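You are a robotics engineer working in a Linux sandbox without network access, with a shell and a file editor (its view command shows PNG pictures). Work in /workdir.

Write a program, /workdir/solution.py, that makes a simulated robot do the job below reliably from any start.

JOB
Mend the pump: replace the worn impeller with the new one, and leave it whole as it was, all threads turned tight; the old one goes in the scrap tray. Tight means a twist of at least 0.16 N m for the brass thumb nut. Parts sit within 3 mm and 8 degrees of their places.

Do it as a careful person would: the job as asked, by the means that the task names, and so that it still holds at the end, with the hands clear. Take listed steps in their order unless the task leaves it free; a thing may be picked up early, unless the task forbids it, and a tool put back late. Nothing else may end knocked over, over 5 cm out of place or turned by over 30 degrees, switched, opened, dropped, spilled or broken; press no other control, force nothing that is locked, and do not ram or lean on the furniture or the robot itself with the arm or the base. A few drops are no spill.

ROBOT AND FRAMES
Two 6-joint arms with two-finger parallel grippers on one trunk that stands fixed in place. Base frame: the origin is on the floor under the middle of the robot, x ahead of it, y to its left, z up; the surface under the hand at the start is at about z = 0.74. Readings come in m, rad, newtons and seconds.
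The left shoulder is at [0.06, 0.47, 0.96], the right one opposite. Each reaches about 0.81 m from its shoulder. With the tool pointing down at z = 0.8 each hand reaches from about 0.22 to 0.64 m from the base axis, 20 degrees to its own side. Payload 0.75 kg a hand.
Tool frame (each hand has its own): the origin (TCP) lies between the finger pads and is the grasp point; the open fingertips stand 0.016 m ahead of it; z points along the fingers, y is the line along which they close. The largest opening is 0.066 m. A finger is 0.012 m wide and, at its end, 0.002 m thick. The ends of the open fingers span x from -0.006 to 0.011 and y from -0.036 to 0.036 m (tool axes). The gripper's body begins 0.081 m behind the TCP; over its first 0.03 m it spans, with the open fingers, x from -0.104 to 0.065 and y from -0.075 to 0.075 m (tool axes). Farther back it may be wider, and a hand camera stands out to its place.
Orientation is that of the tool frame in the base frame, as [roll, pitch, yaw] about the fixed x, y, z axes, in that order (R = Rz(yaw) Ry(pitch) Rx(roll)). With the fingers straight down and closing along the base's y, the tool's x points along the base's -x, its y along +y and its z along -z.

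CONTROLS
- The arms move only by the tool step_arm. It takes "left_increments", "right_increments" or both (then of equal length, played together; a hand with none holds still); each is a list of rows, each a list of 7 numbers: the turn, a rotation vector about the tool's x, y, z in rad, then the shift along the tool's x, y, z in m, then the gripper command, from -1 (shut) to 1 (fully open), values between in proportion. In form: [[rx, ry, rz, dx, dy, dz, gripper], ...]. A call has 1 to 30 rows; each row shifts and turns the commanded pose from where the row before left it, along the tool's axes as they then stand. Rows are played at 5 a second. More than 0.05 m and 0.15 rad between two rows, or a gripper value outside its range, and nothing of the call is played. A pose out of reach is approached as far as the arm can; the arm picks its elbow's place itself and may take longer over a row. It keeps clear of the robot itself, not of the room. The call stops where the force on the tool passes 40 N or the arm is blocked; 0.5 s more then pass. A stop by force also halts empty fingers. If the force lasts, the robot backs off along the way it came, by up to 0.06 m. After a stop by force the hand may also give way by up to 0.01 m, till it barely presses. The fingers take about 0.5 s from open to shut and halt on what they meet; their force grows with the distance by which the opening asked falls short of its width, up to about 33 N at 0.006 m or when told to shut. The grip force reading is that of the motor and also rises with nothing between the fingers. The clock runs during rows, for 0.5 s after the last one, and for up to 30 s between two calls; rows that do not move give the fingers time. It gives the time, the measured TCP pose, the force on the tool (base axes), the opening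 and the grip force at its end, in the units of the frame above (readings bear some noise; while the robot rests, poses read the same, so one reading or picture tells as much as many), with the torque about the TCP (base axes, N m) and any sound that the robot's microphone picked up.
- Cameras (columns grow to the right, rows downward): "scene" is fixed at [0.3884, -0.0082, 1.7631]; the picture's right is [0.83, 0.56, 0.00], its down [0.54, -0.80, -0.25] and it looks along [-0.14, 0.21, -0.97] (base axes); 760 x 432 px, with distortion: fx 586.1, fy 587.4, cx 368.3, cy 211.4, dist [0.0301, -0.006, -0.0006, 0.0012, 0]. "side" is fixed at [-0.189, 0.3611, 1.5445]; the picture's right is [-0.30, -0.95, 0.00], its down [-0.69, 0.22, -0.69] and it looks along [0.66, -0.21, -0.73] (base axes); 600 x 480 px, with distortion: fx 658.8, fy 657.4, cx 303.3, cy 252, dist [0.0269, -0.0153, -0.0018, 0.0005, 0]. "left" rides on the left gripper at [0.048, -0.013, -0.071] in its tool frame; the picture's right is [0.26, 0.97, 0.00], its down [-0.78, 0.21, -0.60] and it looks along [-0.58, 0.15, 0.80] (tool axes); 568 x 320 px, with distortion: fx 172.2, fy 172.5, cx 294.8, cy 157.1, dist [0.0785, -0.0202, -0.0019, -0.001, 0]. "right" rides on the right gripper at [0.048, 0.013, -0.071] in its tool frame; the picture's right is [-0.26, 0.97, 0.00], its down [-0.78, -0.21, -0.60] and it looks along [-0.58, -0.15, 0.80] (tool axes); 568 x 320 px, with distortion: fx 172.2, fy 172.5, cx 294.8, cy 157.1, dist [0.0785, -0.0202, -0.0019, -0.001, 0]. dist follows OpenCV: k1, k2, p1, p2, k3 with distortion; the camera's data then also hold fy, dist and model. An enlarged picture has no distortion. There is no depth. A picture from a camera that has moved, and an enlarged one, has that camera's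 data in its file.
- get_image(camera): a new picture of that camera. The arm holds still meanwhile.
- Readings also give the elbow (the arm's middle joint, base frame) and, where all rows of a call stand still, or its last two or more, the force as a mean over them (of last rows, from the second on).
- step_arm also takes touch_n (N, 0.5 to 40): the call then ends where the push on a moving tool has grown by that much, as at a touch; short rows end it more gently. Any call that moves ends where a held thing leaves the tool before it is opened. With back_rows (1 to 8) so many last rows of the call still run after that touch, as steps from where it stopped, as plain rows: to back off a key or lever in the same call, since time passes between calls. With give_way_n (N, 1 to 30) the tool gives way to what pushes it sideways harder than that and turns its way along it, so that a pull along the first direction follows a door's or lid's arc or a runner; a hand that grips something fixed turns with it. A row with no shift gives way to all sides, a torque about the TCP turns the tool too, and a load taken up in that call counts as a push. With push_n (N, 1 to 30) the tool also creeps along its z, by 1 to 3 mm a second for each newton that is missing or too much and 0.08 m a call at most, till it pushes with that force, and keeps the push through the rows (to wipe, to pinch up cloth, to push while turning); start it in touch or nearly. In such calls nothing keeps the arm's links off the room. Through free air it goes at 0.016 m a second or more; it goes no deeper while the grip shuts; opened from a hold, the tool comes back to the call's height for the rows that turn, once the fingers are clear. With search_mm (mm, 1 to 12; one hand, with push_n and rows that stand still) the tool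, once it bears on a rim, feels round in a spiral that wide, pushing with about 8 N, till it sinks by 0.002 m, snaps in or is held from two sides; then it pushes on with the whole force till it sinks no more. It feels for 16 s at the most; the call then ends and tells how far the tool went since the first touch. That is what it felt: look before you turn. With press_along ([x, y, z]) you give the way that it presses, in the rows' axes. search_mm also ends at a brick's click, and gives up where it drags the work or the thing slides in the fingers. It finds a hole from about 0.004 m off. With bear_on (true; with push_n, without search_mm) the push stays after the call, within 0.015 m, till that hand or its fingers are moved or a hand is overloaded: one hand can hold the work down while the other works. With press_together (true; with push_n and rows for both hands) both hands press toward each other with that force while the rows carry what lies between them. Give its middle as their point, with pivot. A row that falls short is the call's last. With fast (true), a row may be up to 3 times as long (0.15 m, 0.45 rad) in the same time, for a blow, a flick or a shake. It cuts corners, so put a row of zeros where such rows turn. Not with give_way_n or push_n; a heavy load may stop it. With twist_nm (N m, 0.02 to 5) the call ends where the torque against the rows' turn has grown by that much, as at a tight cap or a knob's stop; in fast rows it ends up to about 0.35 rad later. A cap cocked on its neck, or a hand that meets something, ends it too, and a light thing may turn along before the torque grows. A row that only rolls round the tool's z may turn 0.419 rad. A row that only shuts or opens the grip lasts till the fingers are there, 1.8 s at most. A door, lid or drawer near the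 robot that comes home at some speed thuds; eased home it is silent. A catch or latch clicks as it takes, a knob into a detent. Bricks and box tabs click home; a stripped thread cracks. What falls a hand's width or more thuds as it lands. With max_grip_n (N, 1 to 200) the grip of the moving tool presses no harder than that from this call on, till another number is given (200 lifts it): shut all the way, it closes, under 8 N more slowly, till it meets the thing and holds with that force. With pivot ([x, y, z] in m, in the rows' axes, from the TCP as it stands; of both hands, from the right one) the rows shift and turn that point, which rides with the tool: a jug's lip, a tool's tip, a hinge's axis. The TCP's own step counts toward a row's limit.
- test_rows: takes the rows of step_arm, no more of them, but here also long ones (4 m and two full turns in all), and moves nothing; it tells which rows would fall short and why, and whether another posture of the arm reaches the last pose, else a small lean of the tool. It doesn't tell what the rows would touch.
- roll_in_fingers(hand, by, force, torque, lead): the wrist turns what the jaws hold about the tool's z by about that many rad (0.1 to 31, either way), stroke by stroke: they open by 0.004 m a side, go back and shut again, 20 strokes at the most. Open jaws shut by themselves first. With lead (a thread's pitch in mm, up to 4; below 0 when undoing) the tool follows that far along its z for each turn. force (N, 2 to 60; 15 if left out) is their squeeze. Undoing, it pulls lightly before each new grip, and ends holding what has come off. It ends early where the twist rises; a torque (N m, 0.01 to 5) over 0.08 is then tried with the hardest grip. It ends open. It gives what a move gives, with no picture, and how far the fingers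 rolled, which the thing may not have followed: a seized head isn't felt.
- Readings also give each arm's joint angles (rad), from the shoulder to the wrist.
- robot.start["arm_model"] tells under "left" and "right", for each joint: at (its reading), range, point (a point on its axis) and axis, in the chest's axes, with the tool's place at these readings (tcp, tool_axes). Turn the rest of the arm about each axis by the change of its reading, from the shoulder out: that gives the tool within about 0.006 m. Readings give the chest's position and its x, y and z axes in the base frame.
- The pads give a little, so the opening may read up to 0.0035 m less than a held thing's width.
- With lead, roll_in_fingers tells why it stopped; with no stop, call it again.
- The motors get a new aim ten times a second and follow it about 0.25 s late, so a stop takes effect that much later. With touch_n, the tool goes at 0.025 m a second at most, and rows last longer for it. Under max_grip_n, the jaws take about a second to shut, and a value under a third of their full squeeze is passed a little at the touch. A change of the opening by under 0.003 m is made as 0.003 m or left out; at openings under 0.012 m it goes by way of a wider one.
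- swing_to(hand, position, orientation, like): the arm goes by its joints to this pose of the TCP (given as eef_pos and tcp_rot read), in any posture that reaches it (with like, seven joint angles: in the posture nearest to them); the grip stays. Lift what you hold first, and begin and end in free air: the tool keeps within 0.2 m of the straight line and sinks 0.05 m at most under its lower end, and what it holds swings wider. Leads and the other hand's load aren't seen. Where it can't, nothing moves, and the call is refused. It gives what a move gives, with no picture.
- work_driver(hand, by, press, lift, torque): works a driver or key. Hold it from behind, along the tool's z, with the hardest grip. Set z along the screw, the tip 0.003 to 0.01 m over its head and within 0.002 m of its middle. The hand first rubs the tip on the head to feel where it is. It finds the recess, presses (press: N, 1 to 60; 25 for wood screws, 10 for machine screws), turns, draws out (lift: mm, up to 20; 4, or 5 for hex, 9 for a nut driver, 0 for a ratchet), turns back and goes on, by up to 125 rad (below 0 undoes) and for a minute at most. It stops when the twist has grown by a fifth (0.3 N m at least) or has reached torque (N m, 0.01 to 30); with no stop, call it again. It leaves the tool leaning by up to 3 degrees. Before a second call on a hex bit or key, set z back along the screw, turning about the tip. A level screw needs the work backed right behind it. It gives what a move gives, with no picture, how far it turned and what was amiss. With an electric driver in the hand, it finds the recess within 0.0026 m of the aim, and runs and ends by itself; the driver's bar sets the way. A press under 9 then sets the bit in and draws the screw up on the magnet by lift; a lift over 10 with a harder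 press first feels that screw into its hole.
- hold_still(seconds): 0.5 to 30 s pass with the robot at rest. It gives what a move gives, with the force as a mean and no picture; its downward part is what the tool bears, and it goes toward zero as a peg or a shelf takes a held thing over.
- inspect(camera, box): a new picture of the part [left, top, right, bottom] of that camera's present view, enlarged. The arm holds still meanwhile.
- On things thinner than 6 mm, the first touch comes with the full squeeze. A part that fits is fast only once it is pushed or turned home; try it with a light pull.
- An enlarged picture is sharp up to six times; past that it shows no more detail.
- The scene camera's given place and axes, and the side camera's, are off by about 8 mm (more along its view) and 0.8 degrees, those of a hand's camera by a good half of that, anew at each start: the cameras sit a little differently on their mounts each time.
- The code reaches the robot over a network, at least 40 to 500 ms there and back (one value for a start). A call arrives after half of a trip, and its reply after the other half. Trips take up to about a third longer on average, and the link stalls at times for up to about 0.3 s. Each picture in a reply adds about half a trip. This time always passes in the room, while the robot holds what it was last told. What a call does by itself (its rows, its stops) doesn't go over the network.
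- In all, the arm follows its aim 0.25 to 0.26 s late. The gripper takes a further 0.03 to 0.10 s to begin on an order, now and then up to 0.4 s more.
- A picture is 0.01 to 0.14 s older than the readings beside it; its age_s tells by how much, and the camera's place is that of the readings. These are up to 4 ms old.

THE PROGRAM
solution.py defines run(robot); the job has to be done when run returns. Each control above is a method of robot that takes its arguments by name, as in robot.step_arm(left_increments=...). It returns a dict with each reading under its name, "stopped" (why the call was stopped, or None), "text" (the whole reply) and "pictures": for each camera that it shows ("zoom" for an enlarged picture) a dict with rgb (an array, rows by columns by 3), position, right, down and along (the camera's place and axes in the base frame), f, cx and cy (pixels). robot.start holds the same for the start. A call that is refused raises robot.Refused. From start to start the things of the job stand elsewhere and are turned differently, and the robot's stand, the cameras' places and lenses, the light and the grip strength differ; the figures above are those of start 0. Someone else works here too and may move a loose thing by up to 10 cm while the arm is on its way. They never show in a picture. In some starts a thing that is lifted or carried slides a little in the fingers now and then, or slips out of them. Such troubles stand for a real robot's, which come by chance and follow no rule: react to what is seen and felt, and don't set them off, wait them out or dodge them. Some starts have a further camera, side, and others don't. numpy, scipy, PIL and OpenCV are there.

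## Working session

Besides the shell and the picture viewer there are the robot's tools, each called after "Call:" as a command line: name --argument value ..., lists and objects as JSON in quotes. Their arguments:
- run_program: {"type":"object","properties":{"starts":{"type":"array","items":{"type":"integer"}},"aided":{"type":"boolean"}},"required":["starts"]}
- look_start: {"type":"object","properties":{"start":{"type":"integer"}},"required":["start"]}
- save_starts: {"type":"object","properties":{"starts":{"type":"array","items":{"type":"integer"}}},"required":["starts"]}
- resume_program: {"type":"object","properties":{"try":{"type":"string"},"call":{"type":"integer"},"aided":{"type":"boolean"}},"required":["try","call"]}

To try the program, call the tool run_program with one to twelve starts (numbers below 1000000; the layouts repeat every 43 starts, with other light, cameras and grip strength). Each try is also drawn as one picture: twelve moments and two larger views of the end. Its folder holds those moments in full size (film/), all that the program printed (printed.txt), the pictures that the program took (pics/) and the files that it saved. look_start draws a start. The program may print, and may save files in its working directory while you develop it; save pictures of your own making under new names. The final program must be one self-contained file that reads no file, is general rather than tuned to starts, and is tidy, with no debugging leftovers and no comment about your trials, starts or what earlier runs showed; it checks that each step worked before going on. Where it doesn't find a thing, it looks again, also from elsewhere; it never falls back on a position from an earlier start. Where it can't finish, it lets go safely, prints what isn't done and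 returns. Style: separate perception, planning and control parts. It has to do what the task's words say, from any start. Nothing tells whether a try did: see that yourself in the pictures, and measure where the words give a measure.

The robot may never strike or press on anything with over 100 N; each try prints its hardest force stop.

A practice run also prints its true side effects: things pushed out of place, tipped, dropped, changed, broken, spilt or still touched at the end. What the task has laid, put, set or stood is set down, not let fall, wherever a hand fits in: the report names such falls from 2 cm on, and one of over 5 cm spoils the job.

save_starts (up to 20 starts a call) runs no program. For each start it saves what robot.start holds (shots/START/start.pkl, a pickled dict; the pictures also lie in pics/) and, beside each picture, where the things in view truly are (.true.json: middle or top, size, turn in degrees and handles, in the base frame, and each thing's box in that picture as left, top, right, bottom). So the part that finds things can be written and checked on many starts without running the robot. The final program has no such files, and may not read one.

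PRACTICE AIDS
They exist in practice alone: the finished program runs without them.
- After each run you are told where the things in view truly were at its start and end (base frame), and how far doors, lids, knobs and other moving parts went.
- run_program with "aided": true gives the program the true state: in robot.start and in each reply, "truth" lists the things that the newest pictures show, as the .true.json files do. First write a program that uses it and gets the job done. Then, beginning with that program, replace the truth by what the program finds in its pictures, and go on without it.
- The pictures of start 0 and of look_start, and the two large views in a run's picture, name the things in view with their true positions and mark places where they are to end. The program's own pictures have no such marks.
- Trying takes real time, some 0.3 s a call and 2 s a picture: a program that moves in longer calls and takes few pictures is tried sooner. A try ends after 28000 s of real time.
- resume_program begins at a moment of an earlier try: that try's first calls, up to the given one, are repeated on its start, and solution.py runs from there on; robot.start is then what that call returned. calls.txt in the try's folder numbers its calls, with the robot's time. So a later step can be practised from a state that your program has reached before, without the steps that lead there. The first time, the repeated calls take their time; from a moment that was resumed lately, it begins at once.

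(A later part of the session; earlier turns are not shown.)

```bash
cd /workdir && sed -n 760,1240p solution.py
```

```text
        return spun_like(pose, like)


class World:
    def __init__(self):
        self.nuts = [Nut(f"{place} nut", stud) for place, stud in zip(("far", "left", "right"), STUDS)]
        self.cover, self.worn, self.new = Cover(), Impeller("worn impeller"), Impeller("new impeller")
        self.tray, self.leaflet = Thing("scrap tray", TRAY, 2), Thing("leaflet", LEAFLET, 1)
        self.things = self.nuts + [self.cover, self.worn, self.new, self.tray, self.leaflet]
        self.shaft = np.eye(4)
        self.cells = self.room = None
        self.place_pump([0.38, 0], 0)

    def place_pump(self, place, yaw):
        """Take it that the assembled pump stands here."""
        self.table = pose_of([*place, TABLE_LEVEL], rot_z(yaw))
        self.pump = raised(self.table, FLANGE_HEIGHT)
        for part in self.nuts + [self.cover, self.worn]:
            part.pose = self.pump @ part.seat

    def on_pump(self, pose):
        if pose is None:
            return False
        place = apply(inverse(self.pump), pose[:3, 3])
        return length(place[:2]) < 85 * MM and place[2] > -25 * MM

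    def on_peg(self, part):
        return stands(part.pose) and length(apply(inverse(self.pump @ part.seat), part.pose[:3, 3])[:2]) < 5 * MM

    def is_taken(self, thing, pose):
        """Whether another thing of the same shape is known to be at about this place."""
        twins = [other for other in self.things if other.shape is thing.shape and other is not thing]
        return any(np.all(np.abs(twin.middle(twin.pose) - thing.middle(pose)) < mm(12, 12, 40))
                   for twin in twins if twin.pose is not None and not twin.missing)

    def solids(self, *without):
        """All that stands on the table, as one shape in the world frame."""
        solids = Shape()
        for shape, pose in ((BODY, self.pump), (SEAT, self.pump), (SHAFT, self.pump @ self.shaft)):
            solids = solids.joined(shape, pose, edges=False)
        for thing in self.things:
            if thing.pose is not None and thing not in without:
                solids = solids.joined(thing.shape, thing.pose, edges=False)
        return solids

    def landmark(self):
        """The pump as it now looks, in its own frame."""
        landmark = BODY.joined(SEAT).joined(SHAFT, self.shaft)
        for thing in self.things:
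            if self.on_pump(thing.pose):
                landmark = landmark.joined(thing.shape, inverse(self.pump) @ thing.pose, thing.shape is not IMPELLER)
        return landmark


# ---------------------------------------------------------------------------
# Perception: cameras, and what is found and measured with them. A camera is
# anything whose look(points) gives a view that is enlarged to these points.
# ---------------------------------------------------------------------------

TILTED_DOUBT = np.array([2 * MM] * 3 + [4 * DEG] * 3)
PUMP_DOUBT = np.array([1.5 * MM] * 3 + [0.4 * DEG] * 3)
MOUNT_DOUBT = np.array([6 * MM] * 3 + [0.6 * DEG] * 3)
GOOD_SUPPORT = 0.45
SURE_SUPPORT = 0.55
TRAY_REDNESS = 15


def take_view(robot, camera, lens, points=None):
    """A new picture; with points, enlarged to the part of the lens's view that holds them."""
    if points is None:
        reply = robot.get_image(camera=camera)
    else:
        size = np.array([lens.width, lens.height])
        pixels = np.clip(lens.project(points), 0, size)
        low, high = pixels.min(axis=0), pixels.max(axis=0)
        span = size * np.clip(((high - low) / size).max(), 1 / 6, 1)
        corner = np.clip((low + high - span) / 2, 0, size - span)
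        reply = robot.inspect(camera=camera, box=[int(edge) for edge in np.r_[corner, corner + span]])
    return View(next(iter(reply["pictures"].values())), lens.pose)


class FixedCamera:
    def __init__(self, robot, name):
        self.robot, self.name = robot, name
        self.lens = View(robot.start["pictures"][name])
        self.correction = np.eye(4)

    def look(self, points=None):
        self.lens.pose = self.correction @ self.lens.given_pose
        view = take_view(self.robot, self.name, self.lens, points)
        view.pose = self.correction @ view.given_pose
        return view


def search_step(reach):
    return max(reach / 12, 1.5 * MM)


def best(fits, least=0.0):
    """The fit with the most merit, or None if none has this much."""
    return max((fit for fit in fits if fit and fit.merit > least), key=lambda fit: fit.merit, default=None)


def fit_near(view, shape, guesses, doubt, reach=0.0, axes=LEVEL):
    """A shape's fit, after a search along some axes round the guesses; None where the picture doesn't bear it out."""
    step, guess = search_step(reach), guesses[0]
    if reach > 0:
        guess = search(view, shape, guesses, grid(reach, step, axes), step)[0]
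    fit = fit_shape([view], shape, guess, doubt, np.clip(1.7 * step / pixel_size(view, guess[:3, 3]), 6, 20))
    return fit if fit.support > GOOD_SUPPORT and fit.count > 40 else None


def fit_mount(views, openings, given):
    """The camera's pose in the tool's frame, from its views of the fingers at these openings; or None."""
    for view in views:
        view.pose, view.blinds = np.eye(4), []
    shapes = [finger_shape(opening) for opening in openings]
    guesses = [shifted(inverse(given), shift * [1, 1, 2]) for shift in grid(12 * MM, 4 * MM, SPACE)]
    fit = best((fit_shape(views, shapes, guess, MOUNT_DOUBT, 24) for guess in guesses), SURE_SUPPORT)
    return fit and inverse(fit.pose)


def find_pump(camera, world, reach):
    """Where a fixed camera sees the assembled pump, within reach of where it is believed to be; or None."""
    pump, step = world.landmark(), 8 * MM
    guesses = [turned(world.pump, turn) for turn in np.arange(-90, 91, 15) * DEG]
    for guess in search(camera.look(), pump, guesses, grid(reach, step), step, keep=3):
        view = camera.look(ball(guess[:3, 3] - UP * 0.02, 0.11))
        finer = [turned(guess, turn) for turn in np.arange(-12, 13, 3) * DEG]
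        fit = fit_near(view, pump, finer, [8 * MM] * 3 + [1 * DEG] * 2 + [3 * DEG], 0.012)
        if fit and fit.support > SURE_SUPPORT:
            return fit.pose
    return None


def measure(camera, world, thing, guess, reach=0.0, turn=0.0, axes=LEVEL):
    """The fit of a thing that rests within reach of the guess and is turned by so much at most, or None."""
    view = camera.look(thing.outline(guess, reach + 8 * MM))
    view.blinds.append((world.solids(thing), np.eye(4), 0))
    lies = [thing.turnings(guess, search_step(reach), turn) if reach > 0 else [guess]]
    if reach > 0 and not world.on_pump(guess):
        lies += thing.topplings(guess)
    fits = [fit_near(view, thing.shape, lie, thing.doubt if tilt_of(lie[0]) < DEG else TILTED_DOUBT, reach, axes)
            for lie in lies]
    fit = best(fit for fit in fits if fit and not world.is_taken(thing, fit.pose))
    if fit and thing.shape is IMPELLER and turn > thing.repeat / 2:
        # The vanes repeat twice as often as the square bore does.
        other = fit_near(view, IMPELLER, [turned(fit.pose, thing.repeat)], thing.doubt)
        if other and other.support_of("bore") > fit.support_of("bore"):
            return other
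    return fit


def measure_pump(camera, world):
    """The pump's pose as this camera sees it from where it is now, or None."""
    fit = fit_near(camera.look(ball(world.pump[:3, 3], 0.07)), world.landmark(), [world.pump], PUMP_DOUBT)
    return fit and fit.pose


def measure_shaft(camera, world):
    """How the bare shaft stands in the pump's frame, or None."""
    pump = measure_pump(camera, world)
    if pump is None:
        return None
    view = camera.look(ball(pump[:3, 3] + UP * SHAFT_HEIGHT / 2, 0.02))
    doubt = [0.5 * MM] * 3 + [0.3 * DEG] * 2 + [5 * DEG]
    fit = best(fit_near(view, SHAFT, [turned(pump, turn)], doubt) for turn in np.arange(-45, 45, 10) * DEG)
    return fit and pose_of(rotation=rot_z(yaw_of(inverse(pump) @ fit.pose)))


def measure_hold(arm, world):
    """The pose, in the tool's frame, of the part that the arm holds, or None. It may have slid or turned there."""
    part, reach = arm.load, 9 * MM
    view = arm.look(part.outline(arm.pose @ arm.hold, 8 * MM))
    view.blinds = view.blinds[:1] + [(world.solids(), np.eye(4), -2 * MM)]
    guess, pads = view.tool @ arm.hold, view.tool[:3, [0, 2]].T
    turnings = part.turnings(guess, search_step(reach), 15 * DEG)
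    fit = best([fit_near(view, part.shape, [guess], TILTED_DOUBT),
                fit_near(view, part.shape, turnings, TILTED_DOUBT, reach, pads)])
    return fit and inverse(view.tool) @ part.aligned(fit.pose, guess)


def seek(camera, world, thing, around, reach):
    """Search round a place on the table or the pump, and check each candidate in an enlarged view; a fit or None."""
    start, solids = pose_of(around, world.table[:3, :3]), world.solids(thing)
    step = np.clip(thing.radius / 12, 3 * MM, 12 * MM)
    heights, room = (mm(0, 12, 24, 36), 20 * MM) if world.on_pump(start) else ([0.0], np.inf)
    shifts = np.vstack([grid(reach, step) + UP * height for height in heights])
    middles = apply(start, UP * 0.6 * thing.height) + shifts
    view = camera.look(middles if reach < 0.2 else None)
    view.blinds.append((solids, np.eye(4), 0))
    if thing is world.tray:
        allowed = view.pick(view.smooth, middles + mm(42, 0, 0))[:, 1] > TRAY_REDNESS
    else:
        allowed = (solids.distance(middles, 0.01) > 0.002) & (view.shows(middles) | (thing is world.leaflet))
    guesses, keep, turn = thing.turnings(start, step, 40 * DEG if thing is world.leaflet else np.pi), 3, 8 * DEG
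    if isinstance(thing, Part):
        turn, allowed = np.pi, allowed & (middles[:, 0] > STAND_FRONT + thing.radius / 2)
        if thing.pose is not None:
            guesses, keep = guesses + [shifted(pose, around) for pose in thing.tumbles(room)], 6
    return best((measure(camera, world, thing, guess, 3 * step, turn)
                 for guess in search(view, thing.shape, guesses, shifts[allowed], step, keep)), SURE_SUPPORT)


def map_table(view, centre):
    """Cells of the table's plane, and for each how far the bare table reaches around it."""
    cell = 4 * MM
    steps = np.arange(-110, 111) * cell
    cells = centre + np.stack(np.meshgrid(steps, steps, [0]), axis=-1).reshape(-1, 3)
    shades = np.log(cv2.GaussianBlur(view.rgb.astype(np.float32), (0, 0), 1.2) + 4)
    shades = view.pick(shades, cells).reshape(len(steps), len(steps), 3)
    tint = shades - shades.mean(axis=2, keepdims=True)
    contrast = cv2.morphologyEx(shades.mean(axis=2), cv2.MORPH_GRADIENT, np.ones((3, 3)))
    plain = (contrast < 0.09) & view.shows(cells).reshape(contrast.shape)
    beside_pump = np.abs(np.hypot(*np.meshgrid(steps, steps)) - 0.135) < 0.025
    plain &= np.linalg.norm(tint - np.median(tint[beside_pump & plain], axis=0), axis=2) < 0.07
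    plain = cv2.morphologyEx(plain.astype(np.uint8), cv2.MORPH_OPEN, np.ones((3, 3)))
    patches = cv2.connectedComponents(plain, connectivity=4)[1]
    shares = np.bincount(patches[beside_pump & (plain > 0)])
    bare = np.isin(patches, np.flatnonzero(shares > 0.1 * shares.sum())).astype(np.uint8)
    room = (cv2.distanceTransform(np.pad(bare, 1), cv2.DIST_L2, 5)[1:-1, 1:-1] + 2 * bare) * cell
    return cells.reshape(tint.shape)[::4, ::4].reshape(-1, 3), room[::4, ::4].ravel()


# ---------------------------------------------------------------------------
# Planning: the arm's kinematics and their calibration
# ---------------------------------------------------------------------------

MOVING_JOINTS = [0, 1, 3, 4, 5, 6]


def sweep(start, end):
    """Joint positions on the straight way in joint space."""
    change = np.abs(end - start)
    count = int(np.ceil(max(change @ [18, 18, 16, 8, 8, 2.8], change.sum() / 0.13, 2)))
    return np.linspace(start, end, count + 1)[1:]


class Chain:
    """The arm as its motors report it: waist, shoulder, elbow and a spherical wrist."""

    def __init__(self, start, side):
        model = start["arm_model"][side]
        points = np.array(model["point"])[MOVING_JOINTS]
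        at = np.array(model["at"])[MOVING_JOINTS]
        self.limits = np.array(model["range"])[MOVING_JOINTS]
        self.shoulder = points[1] + np.round(start["chest position"], 3)
        upper, fore = points[2] - points[1], points[4] - points[2]
        self.upper, self.fore, self.hand = length(upper), length(fore), length(model["tcp"] - points[4])
        self.crank = at[2] - np.arccos(unit(upper) @ unit(fore))
        mirror = np.sign(model["axis"][0][2])
        self.signs = np.array([mirror, 1, 1, mirror, 1, mirror])

    def links(self, joints):
        """The elbow, the wrist and the tool's pose."""
        waist, shoulder, elbow, roll, pitch, spin = joints * self.signs
        heading = rot_z(waist)
        elbow_at = self.shoulder + heading @ rot([0, shoulder + self.crank, 0]) @ UP * self.upper
        forearm = heading @ rot([0, shoulder + elbow, 0])
        wrist_at = elbow_at + forearm[:, 2] * self.fore
        axes = forearm @ rot_z(roll) @ rot([0, pitch, 0]) @ rot_z(spin)
        return elbow_at, wrist_at, pose_of(wrist_at + axes[:, 2] * self.hand, axes)

    def forward(self, joints):
        return self.links(joints)[2]

    def inverse(self, poses):
        """Joint angles with the elbow up, for one pose or many; a pose out of reach gives the stretched arm."""
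        x, y, z = np.moveaxis(poses[..., :3, 3] - poses[..., :3, 2] * self.hand - self.shoulder, -1, 0)
        cosine = (x * x + y * y + z * z - self.upper ** 2 - self.fore ** 2) / (2 * self.upper * self.fore)
        waist, bend = np.arctan2(y, x), np.arccos(np.clip(cosine, -1, 1))
        lift = np.arctan2(self.fore * np.sin(bend), self.upper + self.fore * np.cos(bend))
        shoulder, elbow = np.arctan2(np.hypot(x, y), z) - lift - self.crank, bend + self.crank
        forearm = Rotation.from_euler("ZY", np.c_[waist.ravel(), (shoulder + elbow).ravel()]).inv().as_matrix()
        rest = forearm.reshape(poses[..., :3, :3].shape) @ poses[..., :3, :3]
        roll, spin = np.arctan2(rest[..., 1, 2], rest[..., 0, 2]), np.arctan2(rest[..., 2, 1], -rest[..., 2, 0])
        pitch = np.arccos(np.clip(rest[..., 2, 2], -1, 1))
        return np.stack([waist, shoulder, elbow, roll, pitch, spin], axis=-1) * self.signs

    def stretch(self, joints):
        """The distance from the shoulder to the wrist."""
        bend = joints[..., 2] - self.crank
        return np.sqrt(self.upper ** 2 + self.fore ** 2 + 2 * self.upper * self.fore * np.cos(bend))

    def room(self, joints):
        """How far the joints are from the nearest of their limits."""
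        return np.minimum(joints - self.limits[:, 0], self.limits[:, 1] - joints).min(axis=-1)


class Calibration:
    """Where the tool truly is: offsets of the joints, of the arm's stand and of the camera on the hand."""

    JOINT_DOUBT = np.array([0.02, 0.02, 0.02, 0.06, 0.05, 0.03])
    STAND_DOUBT = np.array([0.012, 0.012, 0.006, 0.01, 0.01, 0.02])
    SIGHT_NOISE = np.array([0.25 * MM] * 3 + [0.12 * DEG] * 3)

    def __init__(self, chain, mount):
        self.chain = chain
        self.first_mount, self.mount_doubt = mount, np.array([4 * MM] * 3 + [0.5 * DEG] * 3)
        self.sightings = []
        self.set_values(np.zeros(18))

    def set_values(self, values):
        self.values = values
        self.offsets = values[:6]
        self.stand = nudged(pose_of(self.chain.shoulder), values[6:12]) @ pose_of(-self.chain.shoulder)
        self.mount = nudged(self.first_mount, values[12:])

    def set_mount(self, mount):
        self.first_mount, self.mount_doubt = mount, np.array([0.15 * MM] * 3 + [0.12 * DEG] * 3)
        self.set_values(np.r_[self.values[:12], np.zeros(6)])

    def tool(self, joints):
        return self.stand @ self.chain.forward(joints + self.offsets)

    def camera(self, joints):
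        return self.tool(joints) @ self.mount

    def joints(self, poses):
        return self.chain.inverse(inverse(self.stand) @ poses) - self.offsets

    def line(self, start, end, step=0.02):
        """Joint positions that carry the tool along a straight line."""
        twist = twist_between(start, end)
        count = int(np.ceil(max(length(twist[:3]) / step, length(twist[3:]) / 0.12, 1)))
        return [self.joints(nudged(start, twist * (k + 1) / count)) for k in range(count)]

    def add_sighting(self, joints, landmark, seen, information):
        """The landmark, whose true pose is known, was seen at a pose in the camera's frame."""
        spread = np.linalg.inv(information) + np.diag(self.SIGHT_NOISE ** 2)
        self.sightings.append((joints, landmark, seen, np.linalg.cholesky(np.linalg.inv(spread)).T))
        self.solve()

    def misfit(self, values):
        self.set_values(values)
        misses = [weight @ twist_between(landmark, self.camera(joints) @ seen)
                  for joints, landmark, seen, weight in self.sightings]
        softened = [miss / (1 + miss @ miss / 36) ** 0.25 for miss in misses]
        return np.concatenate(softened + [values / np.r_[self.JOINT_DOUBT, self.STAND_DOUBT, self.mount_doubt]])

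    def solve(self):
        self.set_values(least_squares(self.misfit, self.values, x_scale=1e-3, max_nfev=30).x)


# ---------------------------------------------------------------------------
# Planning: grasps, parking spots, strokes and routes. A part is gripped with
# the pads parallel to its axis; the hand may lean to reach farther.
# ---------------------------------------------------------------------------

LEANS = np.arange(-30, 51, 5) * DEG
TIPPING_LEANS = np.arange(-45, 51, 5) * DEG
YAWS = np.arange(24) * 15 * DEG
RELAY_COST = 4.0
NEAREST, FARTHEST = 0.27, 0.585
PADS = pose_of(mm(3.5, 0, 10.3))
FINGER_PLAY = 11 * MM
LOOSE_RISE = 6 * MM

# direct: the part goes to its goal; else to the spot, or to any spot if that is None.
Carry = namedtuple("Carry", "cost arm grasp width direct spot")
Stroke = namedtuple("Stroke", "cost arm lean low high")


def cheapest(plans):
    return min((plan for plan in plans if plan and np.isfinite(plan.cost)), key=lambda plan: plan.cost, default=None)


def lean_cost(lean):
    return (lean / (25 * DEG)) ** 2


def tool_axes(lean, yaw):
    """Fingers down, then leaning toward the heading yaw, with the camera's side underneath."""
    return rot_z(yaw) @ rot([0, -lean, 0]) @ np.diag([-1.0, 1.0, -1.0])


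def pinch_at(point, lean, yaw):
    """The tool's pose with a point between the middles of its pads."""
    return pose_of(point, tool_axes(lean, yaw)) @ inverse(PADS)


def grasp_of(part, lean, yaw):
    """The tool's pose in the part's frame, with the fingertips ending at the grip level."""
    return pinch_at(UP * (part.grip_level + 5.5 * MM * np.cos(lean) + 4.8 * MM * abs(np.sin(lean))), lean, yaw)


@cache
def grasps_of(part):
    return np.array([[grasp_of(part, lean, yaw) for yaw in YAWS] for lean in LEANS])


def backed_off(tool, height):
    """The tool's pose moved upward between the planes of its pads."""
    return shifted(tool, height * unit(UP - tool[2, 1] * tool[:3, 1]))


def fallen_pinches(part, pose):
    """Ways to grip a fallen part, as sets of poses of the tool with a width: across a knob, or a nut by its ends."""
    heading, tilt = heading_of(pose[:3, 2]), tilt_of(pose)
    around = np.array([pinch_at((0, 0, 0), lean, yaw) for lean in np.arange(-180, 180, 5) * DEG for yaw in YAWS])
    around = pose_of(rotation=rot_z(heading) @ rot([0, tilt, 0])) @ around
    sets = [(knob, around, part.knob_width) for knob in apply(pose, part.knobs)]
    if isinstance(part, Nut) and np.sin(tilt) > 0.93:
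        ends = [pinch_at((0, 0, 0), lean, heading + side * np.pi / 2) for lean in TIPPING_LEANS for side in (-1, 1)]
        sets.append((part.middle(pose), np.array(ends), part.height))
    for point, tools, width in sets:
        tools = pose_of(point) @ tools[tools[:, 2, 2] < -np.cos(56 * DEG)]
        lowest = point[2] - np.abs(tools[:, 2, 1]) * (width + FINGER_PLAY) / 2
        tools[:, 2, 3] += np.clip(part.bottom(pose) + 10 * MM - lowest, 0, 4 * MM)
        yield tools[clearance(part.shape, inverse(pose) @ tools, width + 6 * MM, 2 * MM, daring=6 * MM) > 0], width


def stances(part, hold, width):
    """Ways to put down a part that is held like this, best first: each has a cost and the part's pose over the spot.

    If it is held too far askew to be stood up, it is left to tip upright, or else laid down; its foot is toward x.
    """
    askew = np.pi - tilt_of(hold)
    options = [(lean_cost(askew) + RELAY_COST * (askew > 45 * DEG), np.eye(4))] if askew < 53 * DEG else []
    for lean in TIPPING_LEANS:
        rotation = tool_axes(lean, 0) @ hold[:3, :3]
        tilt = tilt_of(rotation) / DEG
        costs = [(rest / 23) ** 2 + abs(tilt - rest) / 4 for rest, _ in part.rests if abs(tilt - rest) < 20]
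        if tilt < part.tipping_tilt / DEG - 10:
            costs = [RELAY_COST + (tilt / 20) ** 2]
        if costs:
            options.append((lean_cost(lean) + min(costs), part.resting(rot_z(-heading_of(-rotation[:, 2])) @ rotation)))
    points, extra = hand_points(round(width + FINGER_PLAY, 3))
    return [(cost, stance) for cost, stance in sorted(options, key=lambda option: option[0])
            if np.min(apply(stance @ inverse(hold), points)[:, 2] - extra) > 1.5 * MM]


@cache
def hand_points(opening):
    """Points on the hand in the tool's frame, and the extra room that each one needs."""
    fingers = finger_shape(opening).solids
    blades = [np.linspace(finger.corners[:4], finger.corners[4:], 10).reshape(-1, 3) for finger in fingers[::2]]
    knuckles = [finger.corners for finger in fingers[1::2]]
    boxes = [mm(*itertools.product(*sides)) for sides in (
        ((-35, 0, 35), (-75, -45, -15, 15, 45, 75), (-81, -111)), ((-113, -85, -60), (-23, 23), (-90, -140)),
        ((38, 66), (-28, 0, 28), (-62, -90)), ((-35, 35), (-35, 35), (-150, -190, -230)))]
    groups = [np.vstack(group) for group in (blades, knuckles, boxes)]
    return np.vstack(groups), np.repeat(mm(0, 4, 10), [len(group) for group in groups])


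def clearance(obstacles, tools, opening, most, load=np.zeros((0, 3)), daring=0.0):
    """For each pose of the tool, how far the hand and its load stay from the obstacles. daring cuts the extra room."""
    points, extra = hand_points(round(opening, 3))
    points, extra, gaps = np.vstack([points, load]), np.r_[np.maximum(extra - daring, 0), np.zeros(len(load))], []
    for batch in np.array_split(tools, len(tools) // 500 + 1):
        placed = points @ batch[:, :3, :3].swapaxes(1, 2) + batch[:, None, :3, 3]
        distance = obstacles.distance(placed.reshape(-1, 3), most + extra.max()).reshape(len(batch), -1)
        gaps.append(np.minimum((distance - extra).min(axis=1), most))
    return np.concatenate(gaps)


def strain(arm, tools):
    """How hard each pose of the tool is for the arm, more so where something just went wrong; infinite if too hard."""
    joints = arm.calibration.joints(tools)
    stretch = arm.chain.stretch(joints)
    cost = (np.maximum(stretch - 0.5, 0) / 0.05) ** 2 + (np.maximum(stretch - 0.55, 0) / 0.015) ** 2
    for setback in arm.setbacks:
        cost = cost + 2 * np.exp(-np.sum((joints - setback) ** 2, axis=-1) / 0.5 ** 2)
    possible = (stretch > NEAREST) & (stretch < FARTHEST) & (arm.chain.room(joints) > 0.1) & (joints[..., 4] > 0.3)
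    return np.where(possible, cost, np.inf), joints


def grip_costs(arm, tools, width, obstacles=None, spare_spin=True, daring=0.0):
    """The cost of gripping something this wide at these poses of the tool; without obstacles, a lower bound of it."""
    cost, joints = strain(arm, tools)
    if spare_spin:
        cost = np.where(np.abs(joints[..., 5]) < 2.7, cost + (joints[..., 5] / 3) ** 4, np.inf)
    possible = np.isfinite(cost)
    if obstacles is not None and possible.any():
        gap = clearance(obstacles, tools[possible], width + FINGER_PLAY, 12 * MM, daring=daring)
        cost[possible] += np.where(gap > 1.5 * MM, ((12 * MM - gap) / (8 * MM)) ** 2, np.inf)
    return cost


def can_pass(arm, joints):
    return (arm.chain.stretch(joints) < FARTHEST + 0.012) & (arm.chain.room(joints) > 0.04)
```

```bash
cd /workdir && sed -n 1240,1690p solution.py
```

```text
    return (arm.chain.stretch(joints) < FARTHEST + 0.012) & (arm.chain.room(joints) > 0.04)


def ceiling(arm, pose):
    """The level up to which the arm can take the tool straight up from a pose."""
    rises = np.arange(1, 90) * 5 * MM
    possible = can_pass(arm, arm.calibration.joints(np.array([raised(pose, rise) for rise in rises])))
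    return pose[2, 3] + np.r_[0, rises][np.argmin(np.r_[possible, False])]


def stowed(arm):
    """The pose in which an arm waits, out of the fixed cameras' way."""
    heading = np.sign(arm.chain.shoulder[1]) * 10 * DEG
    return pose_of(arm.chain.shoulder + polar(0.22, heading, 0.1), tool_axes(0, heading))


def by_turn(first, second):
    """For each turn of a part, the sums of the costs of its grasps before and after that turn."""
    return first + np.stack([np.roll(second, -turn, axis=-1) for turn in range(len(YAWS))], axis=-3)


class Planner:
    def __init__(self, world, arms):
        self.world, self.arms = world, arms
        self.cover_spot = None

    def goal_of(self, part):
        """Where a part belongs once the pump is open, and in how many ways it may stand there."""
        world = self.world
        if part is world.worn:
            return raised(world.tray.pose, 4 * MM), len(YAWS)
        if part is world.new:
            return world.pump @ world.shaft @ part.seat, part.ways
        return raised(world.pump @ part.seat, LOOSE_RISE * isinstance(part, Nut)), part.ways

    def is_home(self, part):
        goal, _ = self.goal_of(part)
        if part is self.world.worn:
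            return not part.dropped and np.all(np.abs(part.middle(inverse(goal) @ part.pose)) < mm(45, 60, 30))
        seated = self.world.on_peg(part) and part.pose[2, 3] < goal[2, 3] + 3 * MM
        return seated and is_near(goal, part.aligned(part.pose, goal), 12 * MM, 8 * DEG)

    def obstacles(self, arm, *without):
        """The table with its things, the robot's stand and shoulders, and the other arm's waiting hand."""
        obstacles, robot = self.world.solids(*without), Shape()
        obstacles.block((-1, -1, 0), (1.5, 1, TABLE_LEVEL))
        obstacles.drum([(63 * MM, TABLE_LEVEL), (63 * MM, self.world.pump[2, 3] - 2 * MM)], self.world.pump[:2, 3])
        robot.block((-0.3, -0.65, 0), (STAND_FRONT, 0.65, 0.835))
        for side in (-1, 1):
            robot.drum([(0.09, 0.835), (0.09, 1.3)], arm.chain.shoulder * [1, side, 1])
        robot.drum([(0.04, 1.03), (0.11, 1.12), (0.11, 1.35)], stowed(arm)[:3, 3] * [1, -1, 1])
        return obstacles.joined(robot, arm.calibration.stand)

    def spots(self, part):
        """Poses on the bare table where the part has room, and what each costs."""
        world = self.world
        room = np.minimum(world.room, world.solids(part).distance(world.cells + UP * 3 * MM, 0.2))
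        if self.cover_spot is not None and part is not world.cover and world.on_pump(world.cover.pose):
            room = np.minimum(room, np.linalg.norm(world.cells - self.cover_spot[:3, 3], axis=1) - world.cover.radius)
        room, away = room - part.radius, np.linalg.norm(world.cells - world.table[:3, 3], axis=1)
        cost = (np.maximum(55 * MM - room, 0) / (20 * MM)) ** 2 + np.maximum(0.12 - room, 0) / 0.05 + (away / 0.25) ** 2
        chosen = (room > 8 * MM) & (away < 0.34)
        return np.array([pose_of(cell) for cell in world.cells[chosen]]).reshape(-1, 4, 4), cost[chosen]

    def keep_room_for_cover(self):
        carry = self.carry(self.world.cover, park=True)
        self.cover_spot = carry and carry.spot

    def carry(self, part, park=False):
        """The first leg of a part's way to its goal: straight there or to a spot on the table; or None."""
        (goal, ways), grasps, width = self.goal_of(part), grasps_of(part), part.grip_width
        obstacles = {arm: self.obstacles(arm, part) for arm in self.arms}
        leaning, takes, gives, plan = lean_cost(LEANS[:, None]), {}, {}, None
        for arm in self.arms:
            takes[arm] = grip_costs(arm, part.pose @ grasps, width, obstacles[arm]) + leaning
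            ends = grip_costs(arm, goal @ grasps, width, obstacles[arm])
            gives[arm] = np.tile(ends.reshape(len(LEANS), ways, -1).min(axis=1), ways)
            total = takes[arm] + gives[arm]
            if not park:
                grasp = grasps.reshape(-1, 4, 4)[total.argmin()]
                plan = cheapest([plan, Carry(total.min(), arm, grasp, width, True, None)])
        if plan and plan.cost < RELAY_COST + 2:
            return plan

        def relay(spot, cost, obstacles):
            there = {arm: grip_costs(arm, spot @ grasps, width, obstacles.get(arm)) for arm in self.arms}
            onward = np.min([by_turn(gives[arm] + leaning, there[arm]).min(axis=(1, 2)) for arm in self.arms], axis=0)
            totals = np.array([by_turn(takes[arm], there[arm]) + onward[:, None, None] for arm in self.arms])
            arm, turn, lean, yaw = np.unravel_index(totals.argmin(), totals.shape)
            cost += totals.min() / 2 + RELAY_COST
            return Carry(cost, self.arms[arm], grasps[lean, yaw], width, False, turned(spot, YAWS[turn]))

        options = sorted(((relay(spot, cost, {}).cost, cost, spot) for spot, cost in zip(*self.spots(part))),
                         key=lambda option: option[0])
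        for tried, (bound, cost, spot) in enumerate(options):
            if plan and (tried > 60 or bound > plan.cost - 0.2):
                break
            plan = cheapest([plan, relay(spot, cost, obstacles)])
        return plan

    def righting(self, part, daring=0.0):
        """A grasp of a fallen part that tips it toward upright, or at least takes it to a better place; or None."""
        pose, plans = raised(part.pose, max(TABLE_LEVEL - part.bottom(part.pose), 0)), []
        for (tools, width), arm in itertools.product(fallen_pinches(part, pose), self.arms):
            costs = grip_costs(arm, tools, width, self.obstacles(arm, part), daring=daring)
            costs += lean_cost(np.arccos(np.clip(-tools[:, 2, 2], -1, 1))) + (tools[:, 2, 1] / 0.12) ** 2
            for grasp, cost in zip(inverse(pose) @ tools[np.isfinite(costs)], costs[np.isfinite(costs)]):
                plans += [Carry(cost + onward, arm, grasp, width, False, None)
                          for onward, _ in stances(part, inverse(grasp), width)[:1]]
        return cheapest(plans) or (None if daring else self.righting(part, 6 * MM))

    def landing(self, arm, poses, extra=0.0):
        """Of these poses for the held part, the one that the arm reaches best, or None."""
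        costs = grip_costs(arm, np.asarray(poses) @ inverse(arm.hold), arm.width, self.obstacles(arm)) + extra
        return poses[costs.argmin()] if np.isfinite(costs.min()) else None

    def any_spot(self, arm):
        """A pose on the table for the held part, or None. One that can't stand yet goes where it can be tipped."""
        spots, costs = self.spots(arm.load)
        if len(spots) == 0:
            return None
        turns = np.array([pose_of(rotation=rot_z(yaw)) for yaw in YAWS[::2]])
        spots, costs = (spots[:, None] @ turns).reshape(-1, 4, 4), np.repeat(costs, len(turns))
        for _, stance in stances(arm.load, arm.hold, arm.width):
            onward = 0.0
            if tilt_of(stance) > arm.load.tipping_tilt:
                tools = spots @ pinch_at(mm(-10, 0, 12), 40 * DEG, 0)
                onward = np.min([grip_costs(one, tools, arm.width, self.obstacles(one)) for one in self.arms], axis=0)
            pose = self.landing(arm, spots @ stance, costs + np.minimum(onward, 20))
            if pose is not None:
                return pose
        return None

    def stroke(self, nut):
        """The arm, lean and range of headings that turn a nut best, a whole number of its flats wide; or None."""
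        tools, strokes = pose_of(apply(self.world.pump, nut.seat[:3, 3])) @ grasps_of(nut), []
        for arm in self.arms:
            costs = grip_costs(arm, tools, nut.grip_width, self.obstacles(arm, nut), spare_spin=False)
            spins = arm.calibration.joints(tools)[..., 5]
            for lean, first, steps in itertools.product(np.flatnonzero(LEANS >= 0), range(len(YAWS)), range(3, 22, 3)):
                window = (first + np.arange(steps + 1)) % len(YAWS)
                if np.abs(np.diff(spins[lean, window])).max() < 1:
                    cost = costs[lean, window].max() + lean_cost(LEANS[lean]) + len(YAWS) / steps
                    strokes.append(Stroke(cost, arm, LEANS[lean], YAWS[first], YAWS[first] + steps * YAWS[1]))
        return cheapest(strokes)

    def outlooks(self, arm, target, distances, count, room):
        """Poses from which the hand's camera sees a place: the easiest first, then as unlike as can be."""
        tools = np.array([pose_of(target, tool_axes(lean, yaw)) @ pose_of([0.3 * distance, 0, -distance])
                          for distance in distances for lean in np.arange(0, 46, 9) * DEG for yaw in YAWS])
        costs, joints = strain(arm, tools)
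        away = np.linalg.norm(tools[:, :3, 3] - target, axis=1)
        costs += (joints[:, 5] / 2.2) ** 4 + (1 + tools[:, 2, 2]) * 8 + (away - away.min()) / 0.03
        costs[clearance(self.obstacles(arm), tools, FULL_OPENING, room) < room] = np.inf
        if not np.isfinite(costs.min()):
            return []
        chosen = [costs.argmin()]
        while len(chosen) < count:
            gaps = np.linalg.norm((joints[:, None] - joints[chosen]) * [3, 3, 2, 2, 2, 1], axis=2).min(axis=1)
            chosen.append(np.argmax(gaps - 0.15 * costs))
        return list(tools[chosen])

    def route(self, arm, goal, room):
        """Joint positions that rise, sweep over and come down, as low as leaves this much room; or None."""
        start, joints, obstacles = arm.pose, arm.calibration.joints, self.obstacles(arm)
        load = np.zeros((0, 3)) if arm.load is None else apply(arm.hold, arm.load.corners[::3])
        ends = [(pose, ceiling(arm, pose)) for pose in (start, goal)]
        for arch in (0, 0.15, 0.3, 0.5):
            for level in np.arange(min(start[2, 3], goal[2, 3]), 1.12, 0.015):
                up, over = [raised(pose, max(min(level, highest) - pose[2, 3], 0)) for pose, highest in ends]
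                way = np.vstack([joints(up), sweep(joints(up), joints(over))])
                way += np.outer(np.sin(np.linspace(0, np.pi, len(way))), [0, -arch, 0, 0, arch, 0])
                if arch and not can_pass(arm, way[1:-1]).all():
                    break
                tools = np.array([arm.calibration.tool(place) for place in way])
                if clearance(obstacles, tools, max(arm.opening, arm.asked_opening), room, load).min() >= room:
                    rise = arm.calibration.line(start, up) + [way[0]] if up[2, 3] > start[2, 3] else []
                    fall = [way[-1]] * 2 + arm.calibration.line(over, goal) if over[2, 3] > goal[2, 3] else []
                    return rise + list(way) + fall
        return None


# ---------------------------------------------------------------------------
# Control: one arm with its gripper and camera
# ---------------------------------------------------------------------------

FIRM_GRIP = 60
HARD_PRESS = 25.0


class Mishap(Exception):
    """A step went wrong in a way that another attempt may put right."""


class Impasse(Exception):
    """The job can't be finished."""


class Arm:
    """Poses are true poses of the tool; joints are as the motors report them, aim as they are commanded.

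    load is the part in the fingers, hold its pose in the tool's frame, width what the fingers are made ready for.
    """

    def __init__(self, robot, side):
        self.robot, self.side = robot, side
        self.chain = Chain(robot.start, side)
        self.read(robot.start)
        self.lens = View(robot.start["pictures"][side])
        self.read_mount = inverse(self.chain.forward(self.joints)) @ self.lens.given_pose
        self.calibration = Calibration(self.chain, self.read_mount)
        self.aim = self.resting_aim()
        self.asked_opening = FULL_OPENING
        self.load = self.hold = None
        self.width = FULL_OPENING - FINGER_PLAY
        self.setbacks, self.pairs = [], []

    def read(self, reply):
        angles = reply[self.side + "_tcp_rot"]
        pose = pose_of(reply[self.side + "_eef_pos"], Rotation.from_euler("xyz", angles).as_matrix())
        self.joints = self.chain.inverse(pose)
        self.opening = reply[self.side + "_grip_width"]
        self.upthrust = reply[self.side + "_ft_force"][2]
        self.twist = -pose[:3, 2] @ reply[self.side + "_torque"]
        self.reply = reply

    @property
    def pose(self):
        return self.calibration.tool(self.joints)

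    def friction(self, joints):
        """How far each joint's aim must lead before the joint moves: (downward, upward)."""
        reach = length(self.chain.forward(joints)[:2, 3] - self.chain.shoulder[:2])
        half = np.array([3.1, 8 + 24 * reach, 6.3, 2.2, 3.6, 2.2]) * 1e-3
        sag = np.array([0, -35 * reach, -3, 0, 0, 0]) * 1e-3
        return sag - half, sag + half

    def resting_aim(self):
        return self.joints + np.mean(self.friction(self.joints), axis=0)

    def play(self, aims, **options):
        """Send aims for the joints as rows. A stop ends the series, and its reason is returned."""
        steps = []
        for before, after in zip([self.aim] + list(aims), aims):
            twist = twist_between(self.chain.forward(before), self.chain.forward(after))
            count = int(max(length(twist[:3]) / 0.045, length(twist[3:]) / 0.145)) + 1
            poses = [self.chain.forward(before + (after - before) * k / count) for k in range(count + 1)]
            steps += [inverse(first) @ second for first, second in zip(poses, poses[1:])]
        grip = float(np.clip(2 * self.asked_opening / FULL_OPENING - 1, -1, 1))
        rows = [[*map(float, rot_vector(step[:3, :3])), *map(float, step[:3, 3]), grip] for step in steps]
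        for batch in np.array_split(rows, (len(rows) + 29) // 30):
            self.read(self.robot.step_arm(**{self.side + "_increments": batch.tolist()}, **options))
            stopped = self.reply["stopped"] or ("out of reach" in self.reply["text"] and "the arm fell short")
            if stopped:
                self.aim = self.resting_aim()
                return stopped
        self.aim = np.array(aims[-1])
        return None

    def follow(self, path, free=True, **options):
        """Go through a list of joint positions, leading each joint by its friction; free: touching nothing."""
        start, before, lead, aims = self.joints, self.joints, self.aim - self.joints, []
        heading = np.zeros(6)
        for joints in path:
            low, high = self.friction(joints)
            step = joints - before
            heading = np.where(np.abs(step) > 1e-4, np.sign(step), heading)
            lead = np.where(heading > 0, np.maximum(high, lead), np.where(heading < 0, np.minimum(low, lead), lead))
            aims.append(joints + lead)
            before = joints
        stopped = self.play(aims + aims[-1:] * 2, **options)
        if free and not stopped:
            sliding = heading * (self.joints - (path[-3] if len(path) > 2 else start)) > 3e-3
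            self.aim += 0.6 * sliding * (self.joints + np.where(heading > 0, high, low) - self.aim)
        return stopped

    def go(self, path, free=True):
        """Follow a path that must not end in a stop or with the load gone."""
        stopped = self.follow(path, free)
        if self.load is not None and not self.grips():
            raise Mishap(f"the {self.load.name} left the fingers")
        if stopped:
            raise Mishap(stopped)

    def move(self, pose, step=0.02, free=True):
        self.go(self.calibration.line(self.pose, pose, step), free)

    def arc(self, start, centre, angle, rise=0.0):
        """Joint positions that swing the tool from a pose round an upright axis."""
        shares, offset = np.linspace(0, 1, int(abs(angle) / 0.135) + 2)[1:], shifted(start, -centre)
        return [self.calibration.joints(pose_of(centre + UP * rise * share, rot_z(angle * share)) @ offset)
                for share in shares]

    def settle(self, pose, tolerance=0.5 * MM, height=1.0 * MM):
        """Friction makes the joints land a little off: nudge the fewest of them until the tool is there."""
        scale = np.array([tolerance, tolerance, height, 0.7 * DEG, 0.7 * DEG, 0.7 * DEG])
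        for attempt in range(25):
            miss = twist_between(self.pose, pose) / scale
            if max(length(miss[:2]), abs(miss[2]), length(miss[3:5]), abs(miss[5])) < 1 + max(attempt - 12, 0) / 8:
                break
            effect = np.column_stack([twist_between(self.pose, self.calibration.tool(self.joints + 1e-5 * joint))
                                      for joint in np.eye(6)]) / 1e-5 / scale[:, None]
            plans = []
            for chosen in list(itertools.product((0, 1), repeat=6))[1:]:
                change = np.linalg.lstsq(effect * chosen, miss, rcond=None)[0] * chosen
                scatter = np.sum((effect * chosen * 1.2e-3) ** 2)
                plans.append((np.sum((effect @ change - miss) ** 2) + scatter, chosen, change))
            self.go([self.joints + min(plans)[2]])
            if self.upthrust > HARD_PRESS:
                raise Mishap("the hand bears on something")
        self.relax()

    def relax(self):
        """Aim where the joints are, so that they neither creep nor press."""
        self.play([self.resting_aim()] * 2)

    def open(self, opening):
        self.asked_opening = opening
        self.play([self.aim] * 2)

    def make_ready(self, width):
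        self.width = width
        self.open(width + FINGER_PLAY)

    def shut(self):
        self.asked_opening = 0.0
        self.play([self.aim] * 2, max_grip_n=FIRM_GRIP)

    def grips(self):
        return abs(self.opening - self.width) < 3.5 * MM

    def take(self, part, pinched):
        """Count a part as held; the pads have centred this point of it between them."""
        self.load, self.hold, part.pose = part, inverse(self.pose) @ part.pose, None
        self.hold[1, 3] -= apply(self.hold, pinched)[1]

    def let_go(self):
        if self.load is not None:
            self.load.pose, self.load = levelled(self.pose @ self.hold, 15 * DEG), None
        self.make_ready(self.width)

    def look(self, points=None):
        """A picture of the hand's camera, enlarged to the given points of the world."""
        self.lens.pose = self.calibration.camera(self.joints)
        view = take_view(self.robot, self.side, self.lens, points)
        view.joints = self.joints_in(view)
        view.tool = self.calibration.tool(view.joints)
        view.pose = view.tool @ self.calibration.mount
        view.blinds = [(finger_shape(self.opening), view.tool, 1.2 * MM)]
        if self.load is not None:
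            view.blinds.append((self.load.shape, view.tool @ self.hold, 1.2 * MM))
        return view

    def joints_in(self, view):
        """The joints at the moment of a picture. Its given place differs from the readings by two fixed shifts."""
        read, given = self.chain.forward(self.joints), view.given_pose @ inverse(self.read_mount)
        self.pairs.append((np.c_[read[:3, :3], np.eye(3)], given[:3, 3] - read[:3, 3]))
        terms, gaps = map(np.concatenate, zip(*self.pairs))
        shifts = np.linalg.solve(terms.T @ terms + 0.01 * np.eye(6), terms.T @ gaps)
        return self.chain.inverse(shifted(given, -self.pairs[-1][0] @ shifts))


# ---------------------------------------------------------------------------
# Control: getting about. One arm works while the other one waits.
# ---------------------------------------------------------------------------

HOVER = 45 * MM


class Pilot:
    def __init__(self, planner):
        self.planner, self.arms = planner, list(planner.arms)
        self.active = self.bound_for = None

    def clear_the_view(self):
        """Take both hands from where they start, high over the table, to where they wait."""
        for arm in self.arms:
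            arm.go(sweep(arm.joints, arm.chain.inverse(stowed(arm))))

    def travel(self, arm, goal, room=20 * MM):
        if self.active not in (None, arm):
            self.stow()
        self.active, self.bound_for = arm, goal
        path = self.planner.route(arm, goal, room) or self.planner.route(arm, goal, room / 2)
        if path is None:
            raise Mishap("there is no clear way")
        arm.go(path)

    def hover(self, arm, tool):
        self.travel(arm, backed_off(tool, HOVER))

    def stow(self):
        if self.active is not None:
            self.travel(self.active, stowed(self.active))
            self.active = None

    def viewpoints(self, target, distances, count, room=25 * MM, arms=None):
        """Take the hands, one after the other, to places from which they see the target; yields the arm at each."""
        for arm in sorted(arms or self.planner.arms, key=lambda arm: arm is not self.active):
            for tool in self.planner.outlooks(arm, target, distances, count, room):
                try:
                    self.travel(arm, tool, room)
                except Mishap:
                    self.back_off()
                    continue
                if arm.load is None and arm.asked_opening < FULL_OPENING:
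                    arm.open(FULL_OPENING)
                yield arm

    def back_off(self):
        """After a mishap: note where it was, free the fingers unless they carry something, and draw straight up."""
        arm = self.active
        if arm is None:
            return
        arm.setbacks.append(arm.calibration.joints(self.bound_for))
        arm.relax()
        if arm.load is not None and not arm.grips():
            arm.load.missing = arm.load.dropped = True
        if arm.load is None or arm.load.missing:
            arm.let_go()
        rise = min(30 * MM, ceiling(arm, arm.pose) - arm.pose[2, 3])
        arm.follow(arm.calibration.line(arm.pose, raised(arm.pose, rise), 0.008), free=False)


# ---------------------------------------------------------------------------
# Control: looking, to get to know the scene and the arms and to find things
# ---------------------------------------------------------------------------


class Scout:
    def __init__(self, pilot, cameras):
        self.pilot, self.cameras = pilot, cameras
        self.planner, self.world = pilot.planner, pilot.planner.world

    def survey(self):
        world = self.world
        self.pilot.clear_the_view()
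        self.survey_pump()
        for thing, camera in itertools.product((world.leaflet, world.tray, world.new), self.cameras):
            if thing.pose is None:
                fit = seek(camera, world, thing, world.table[:3, 3], 0.5)
                thing.pose = fit and levelled(fit.pose)
        maps = [map_table(camera.look(), world.table[:3, 3]) for camera in self.cameras]
        world.cells, world.room = maps[0][0], np.max([room for _, room in maps], axis=0)

    def survey_pump(self):
        """Find the pump, and put right the given places of the fixed cameras by it."""
        anchored = []
        for camera in self.cameras * 2:
            seen = None if camera in anchored else find_pump(camera, self.world, 0.06 if anchored else 0.42)
            if seen is not None:
```

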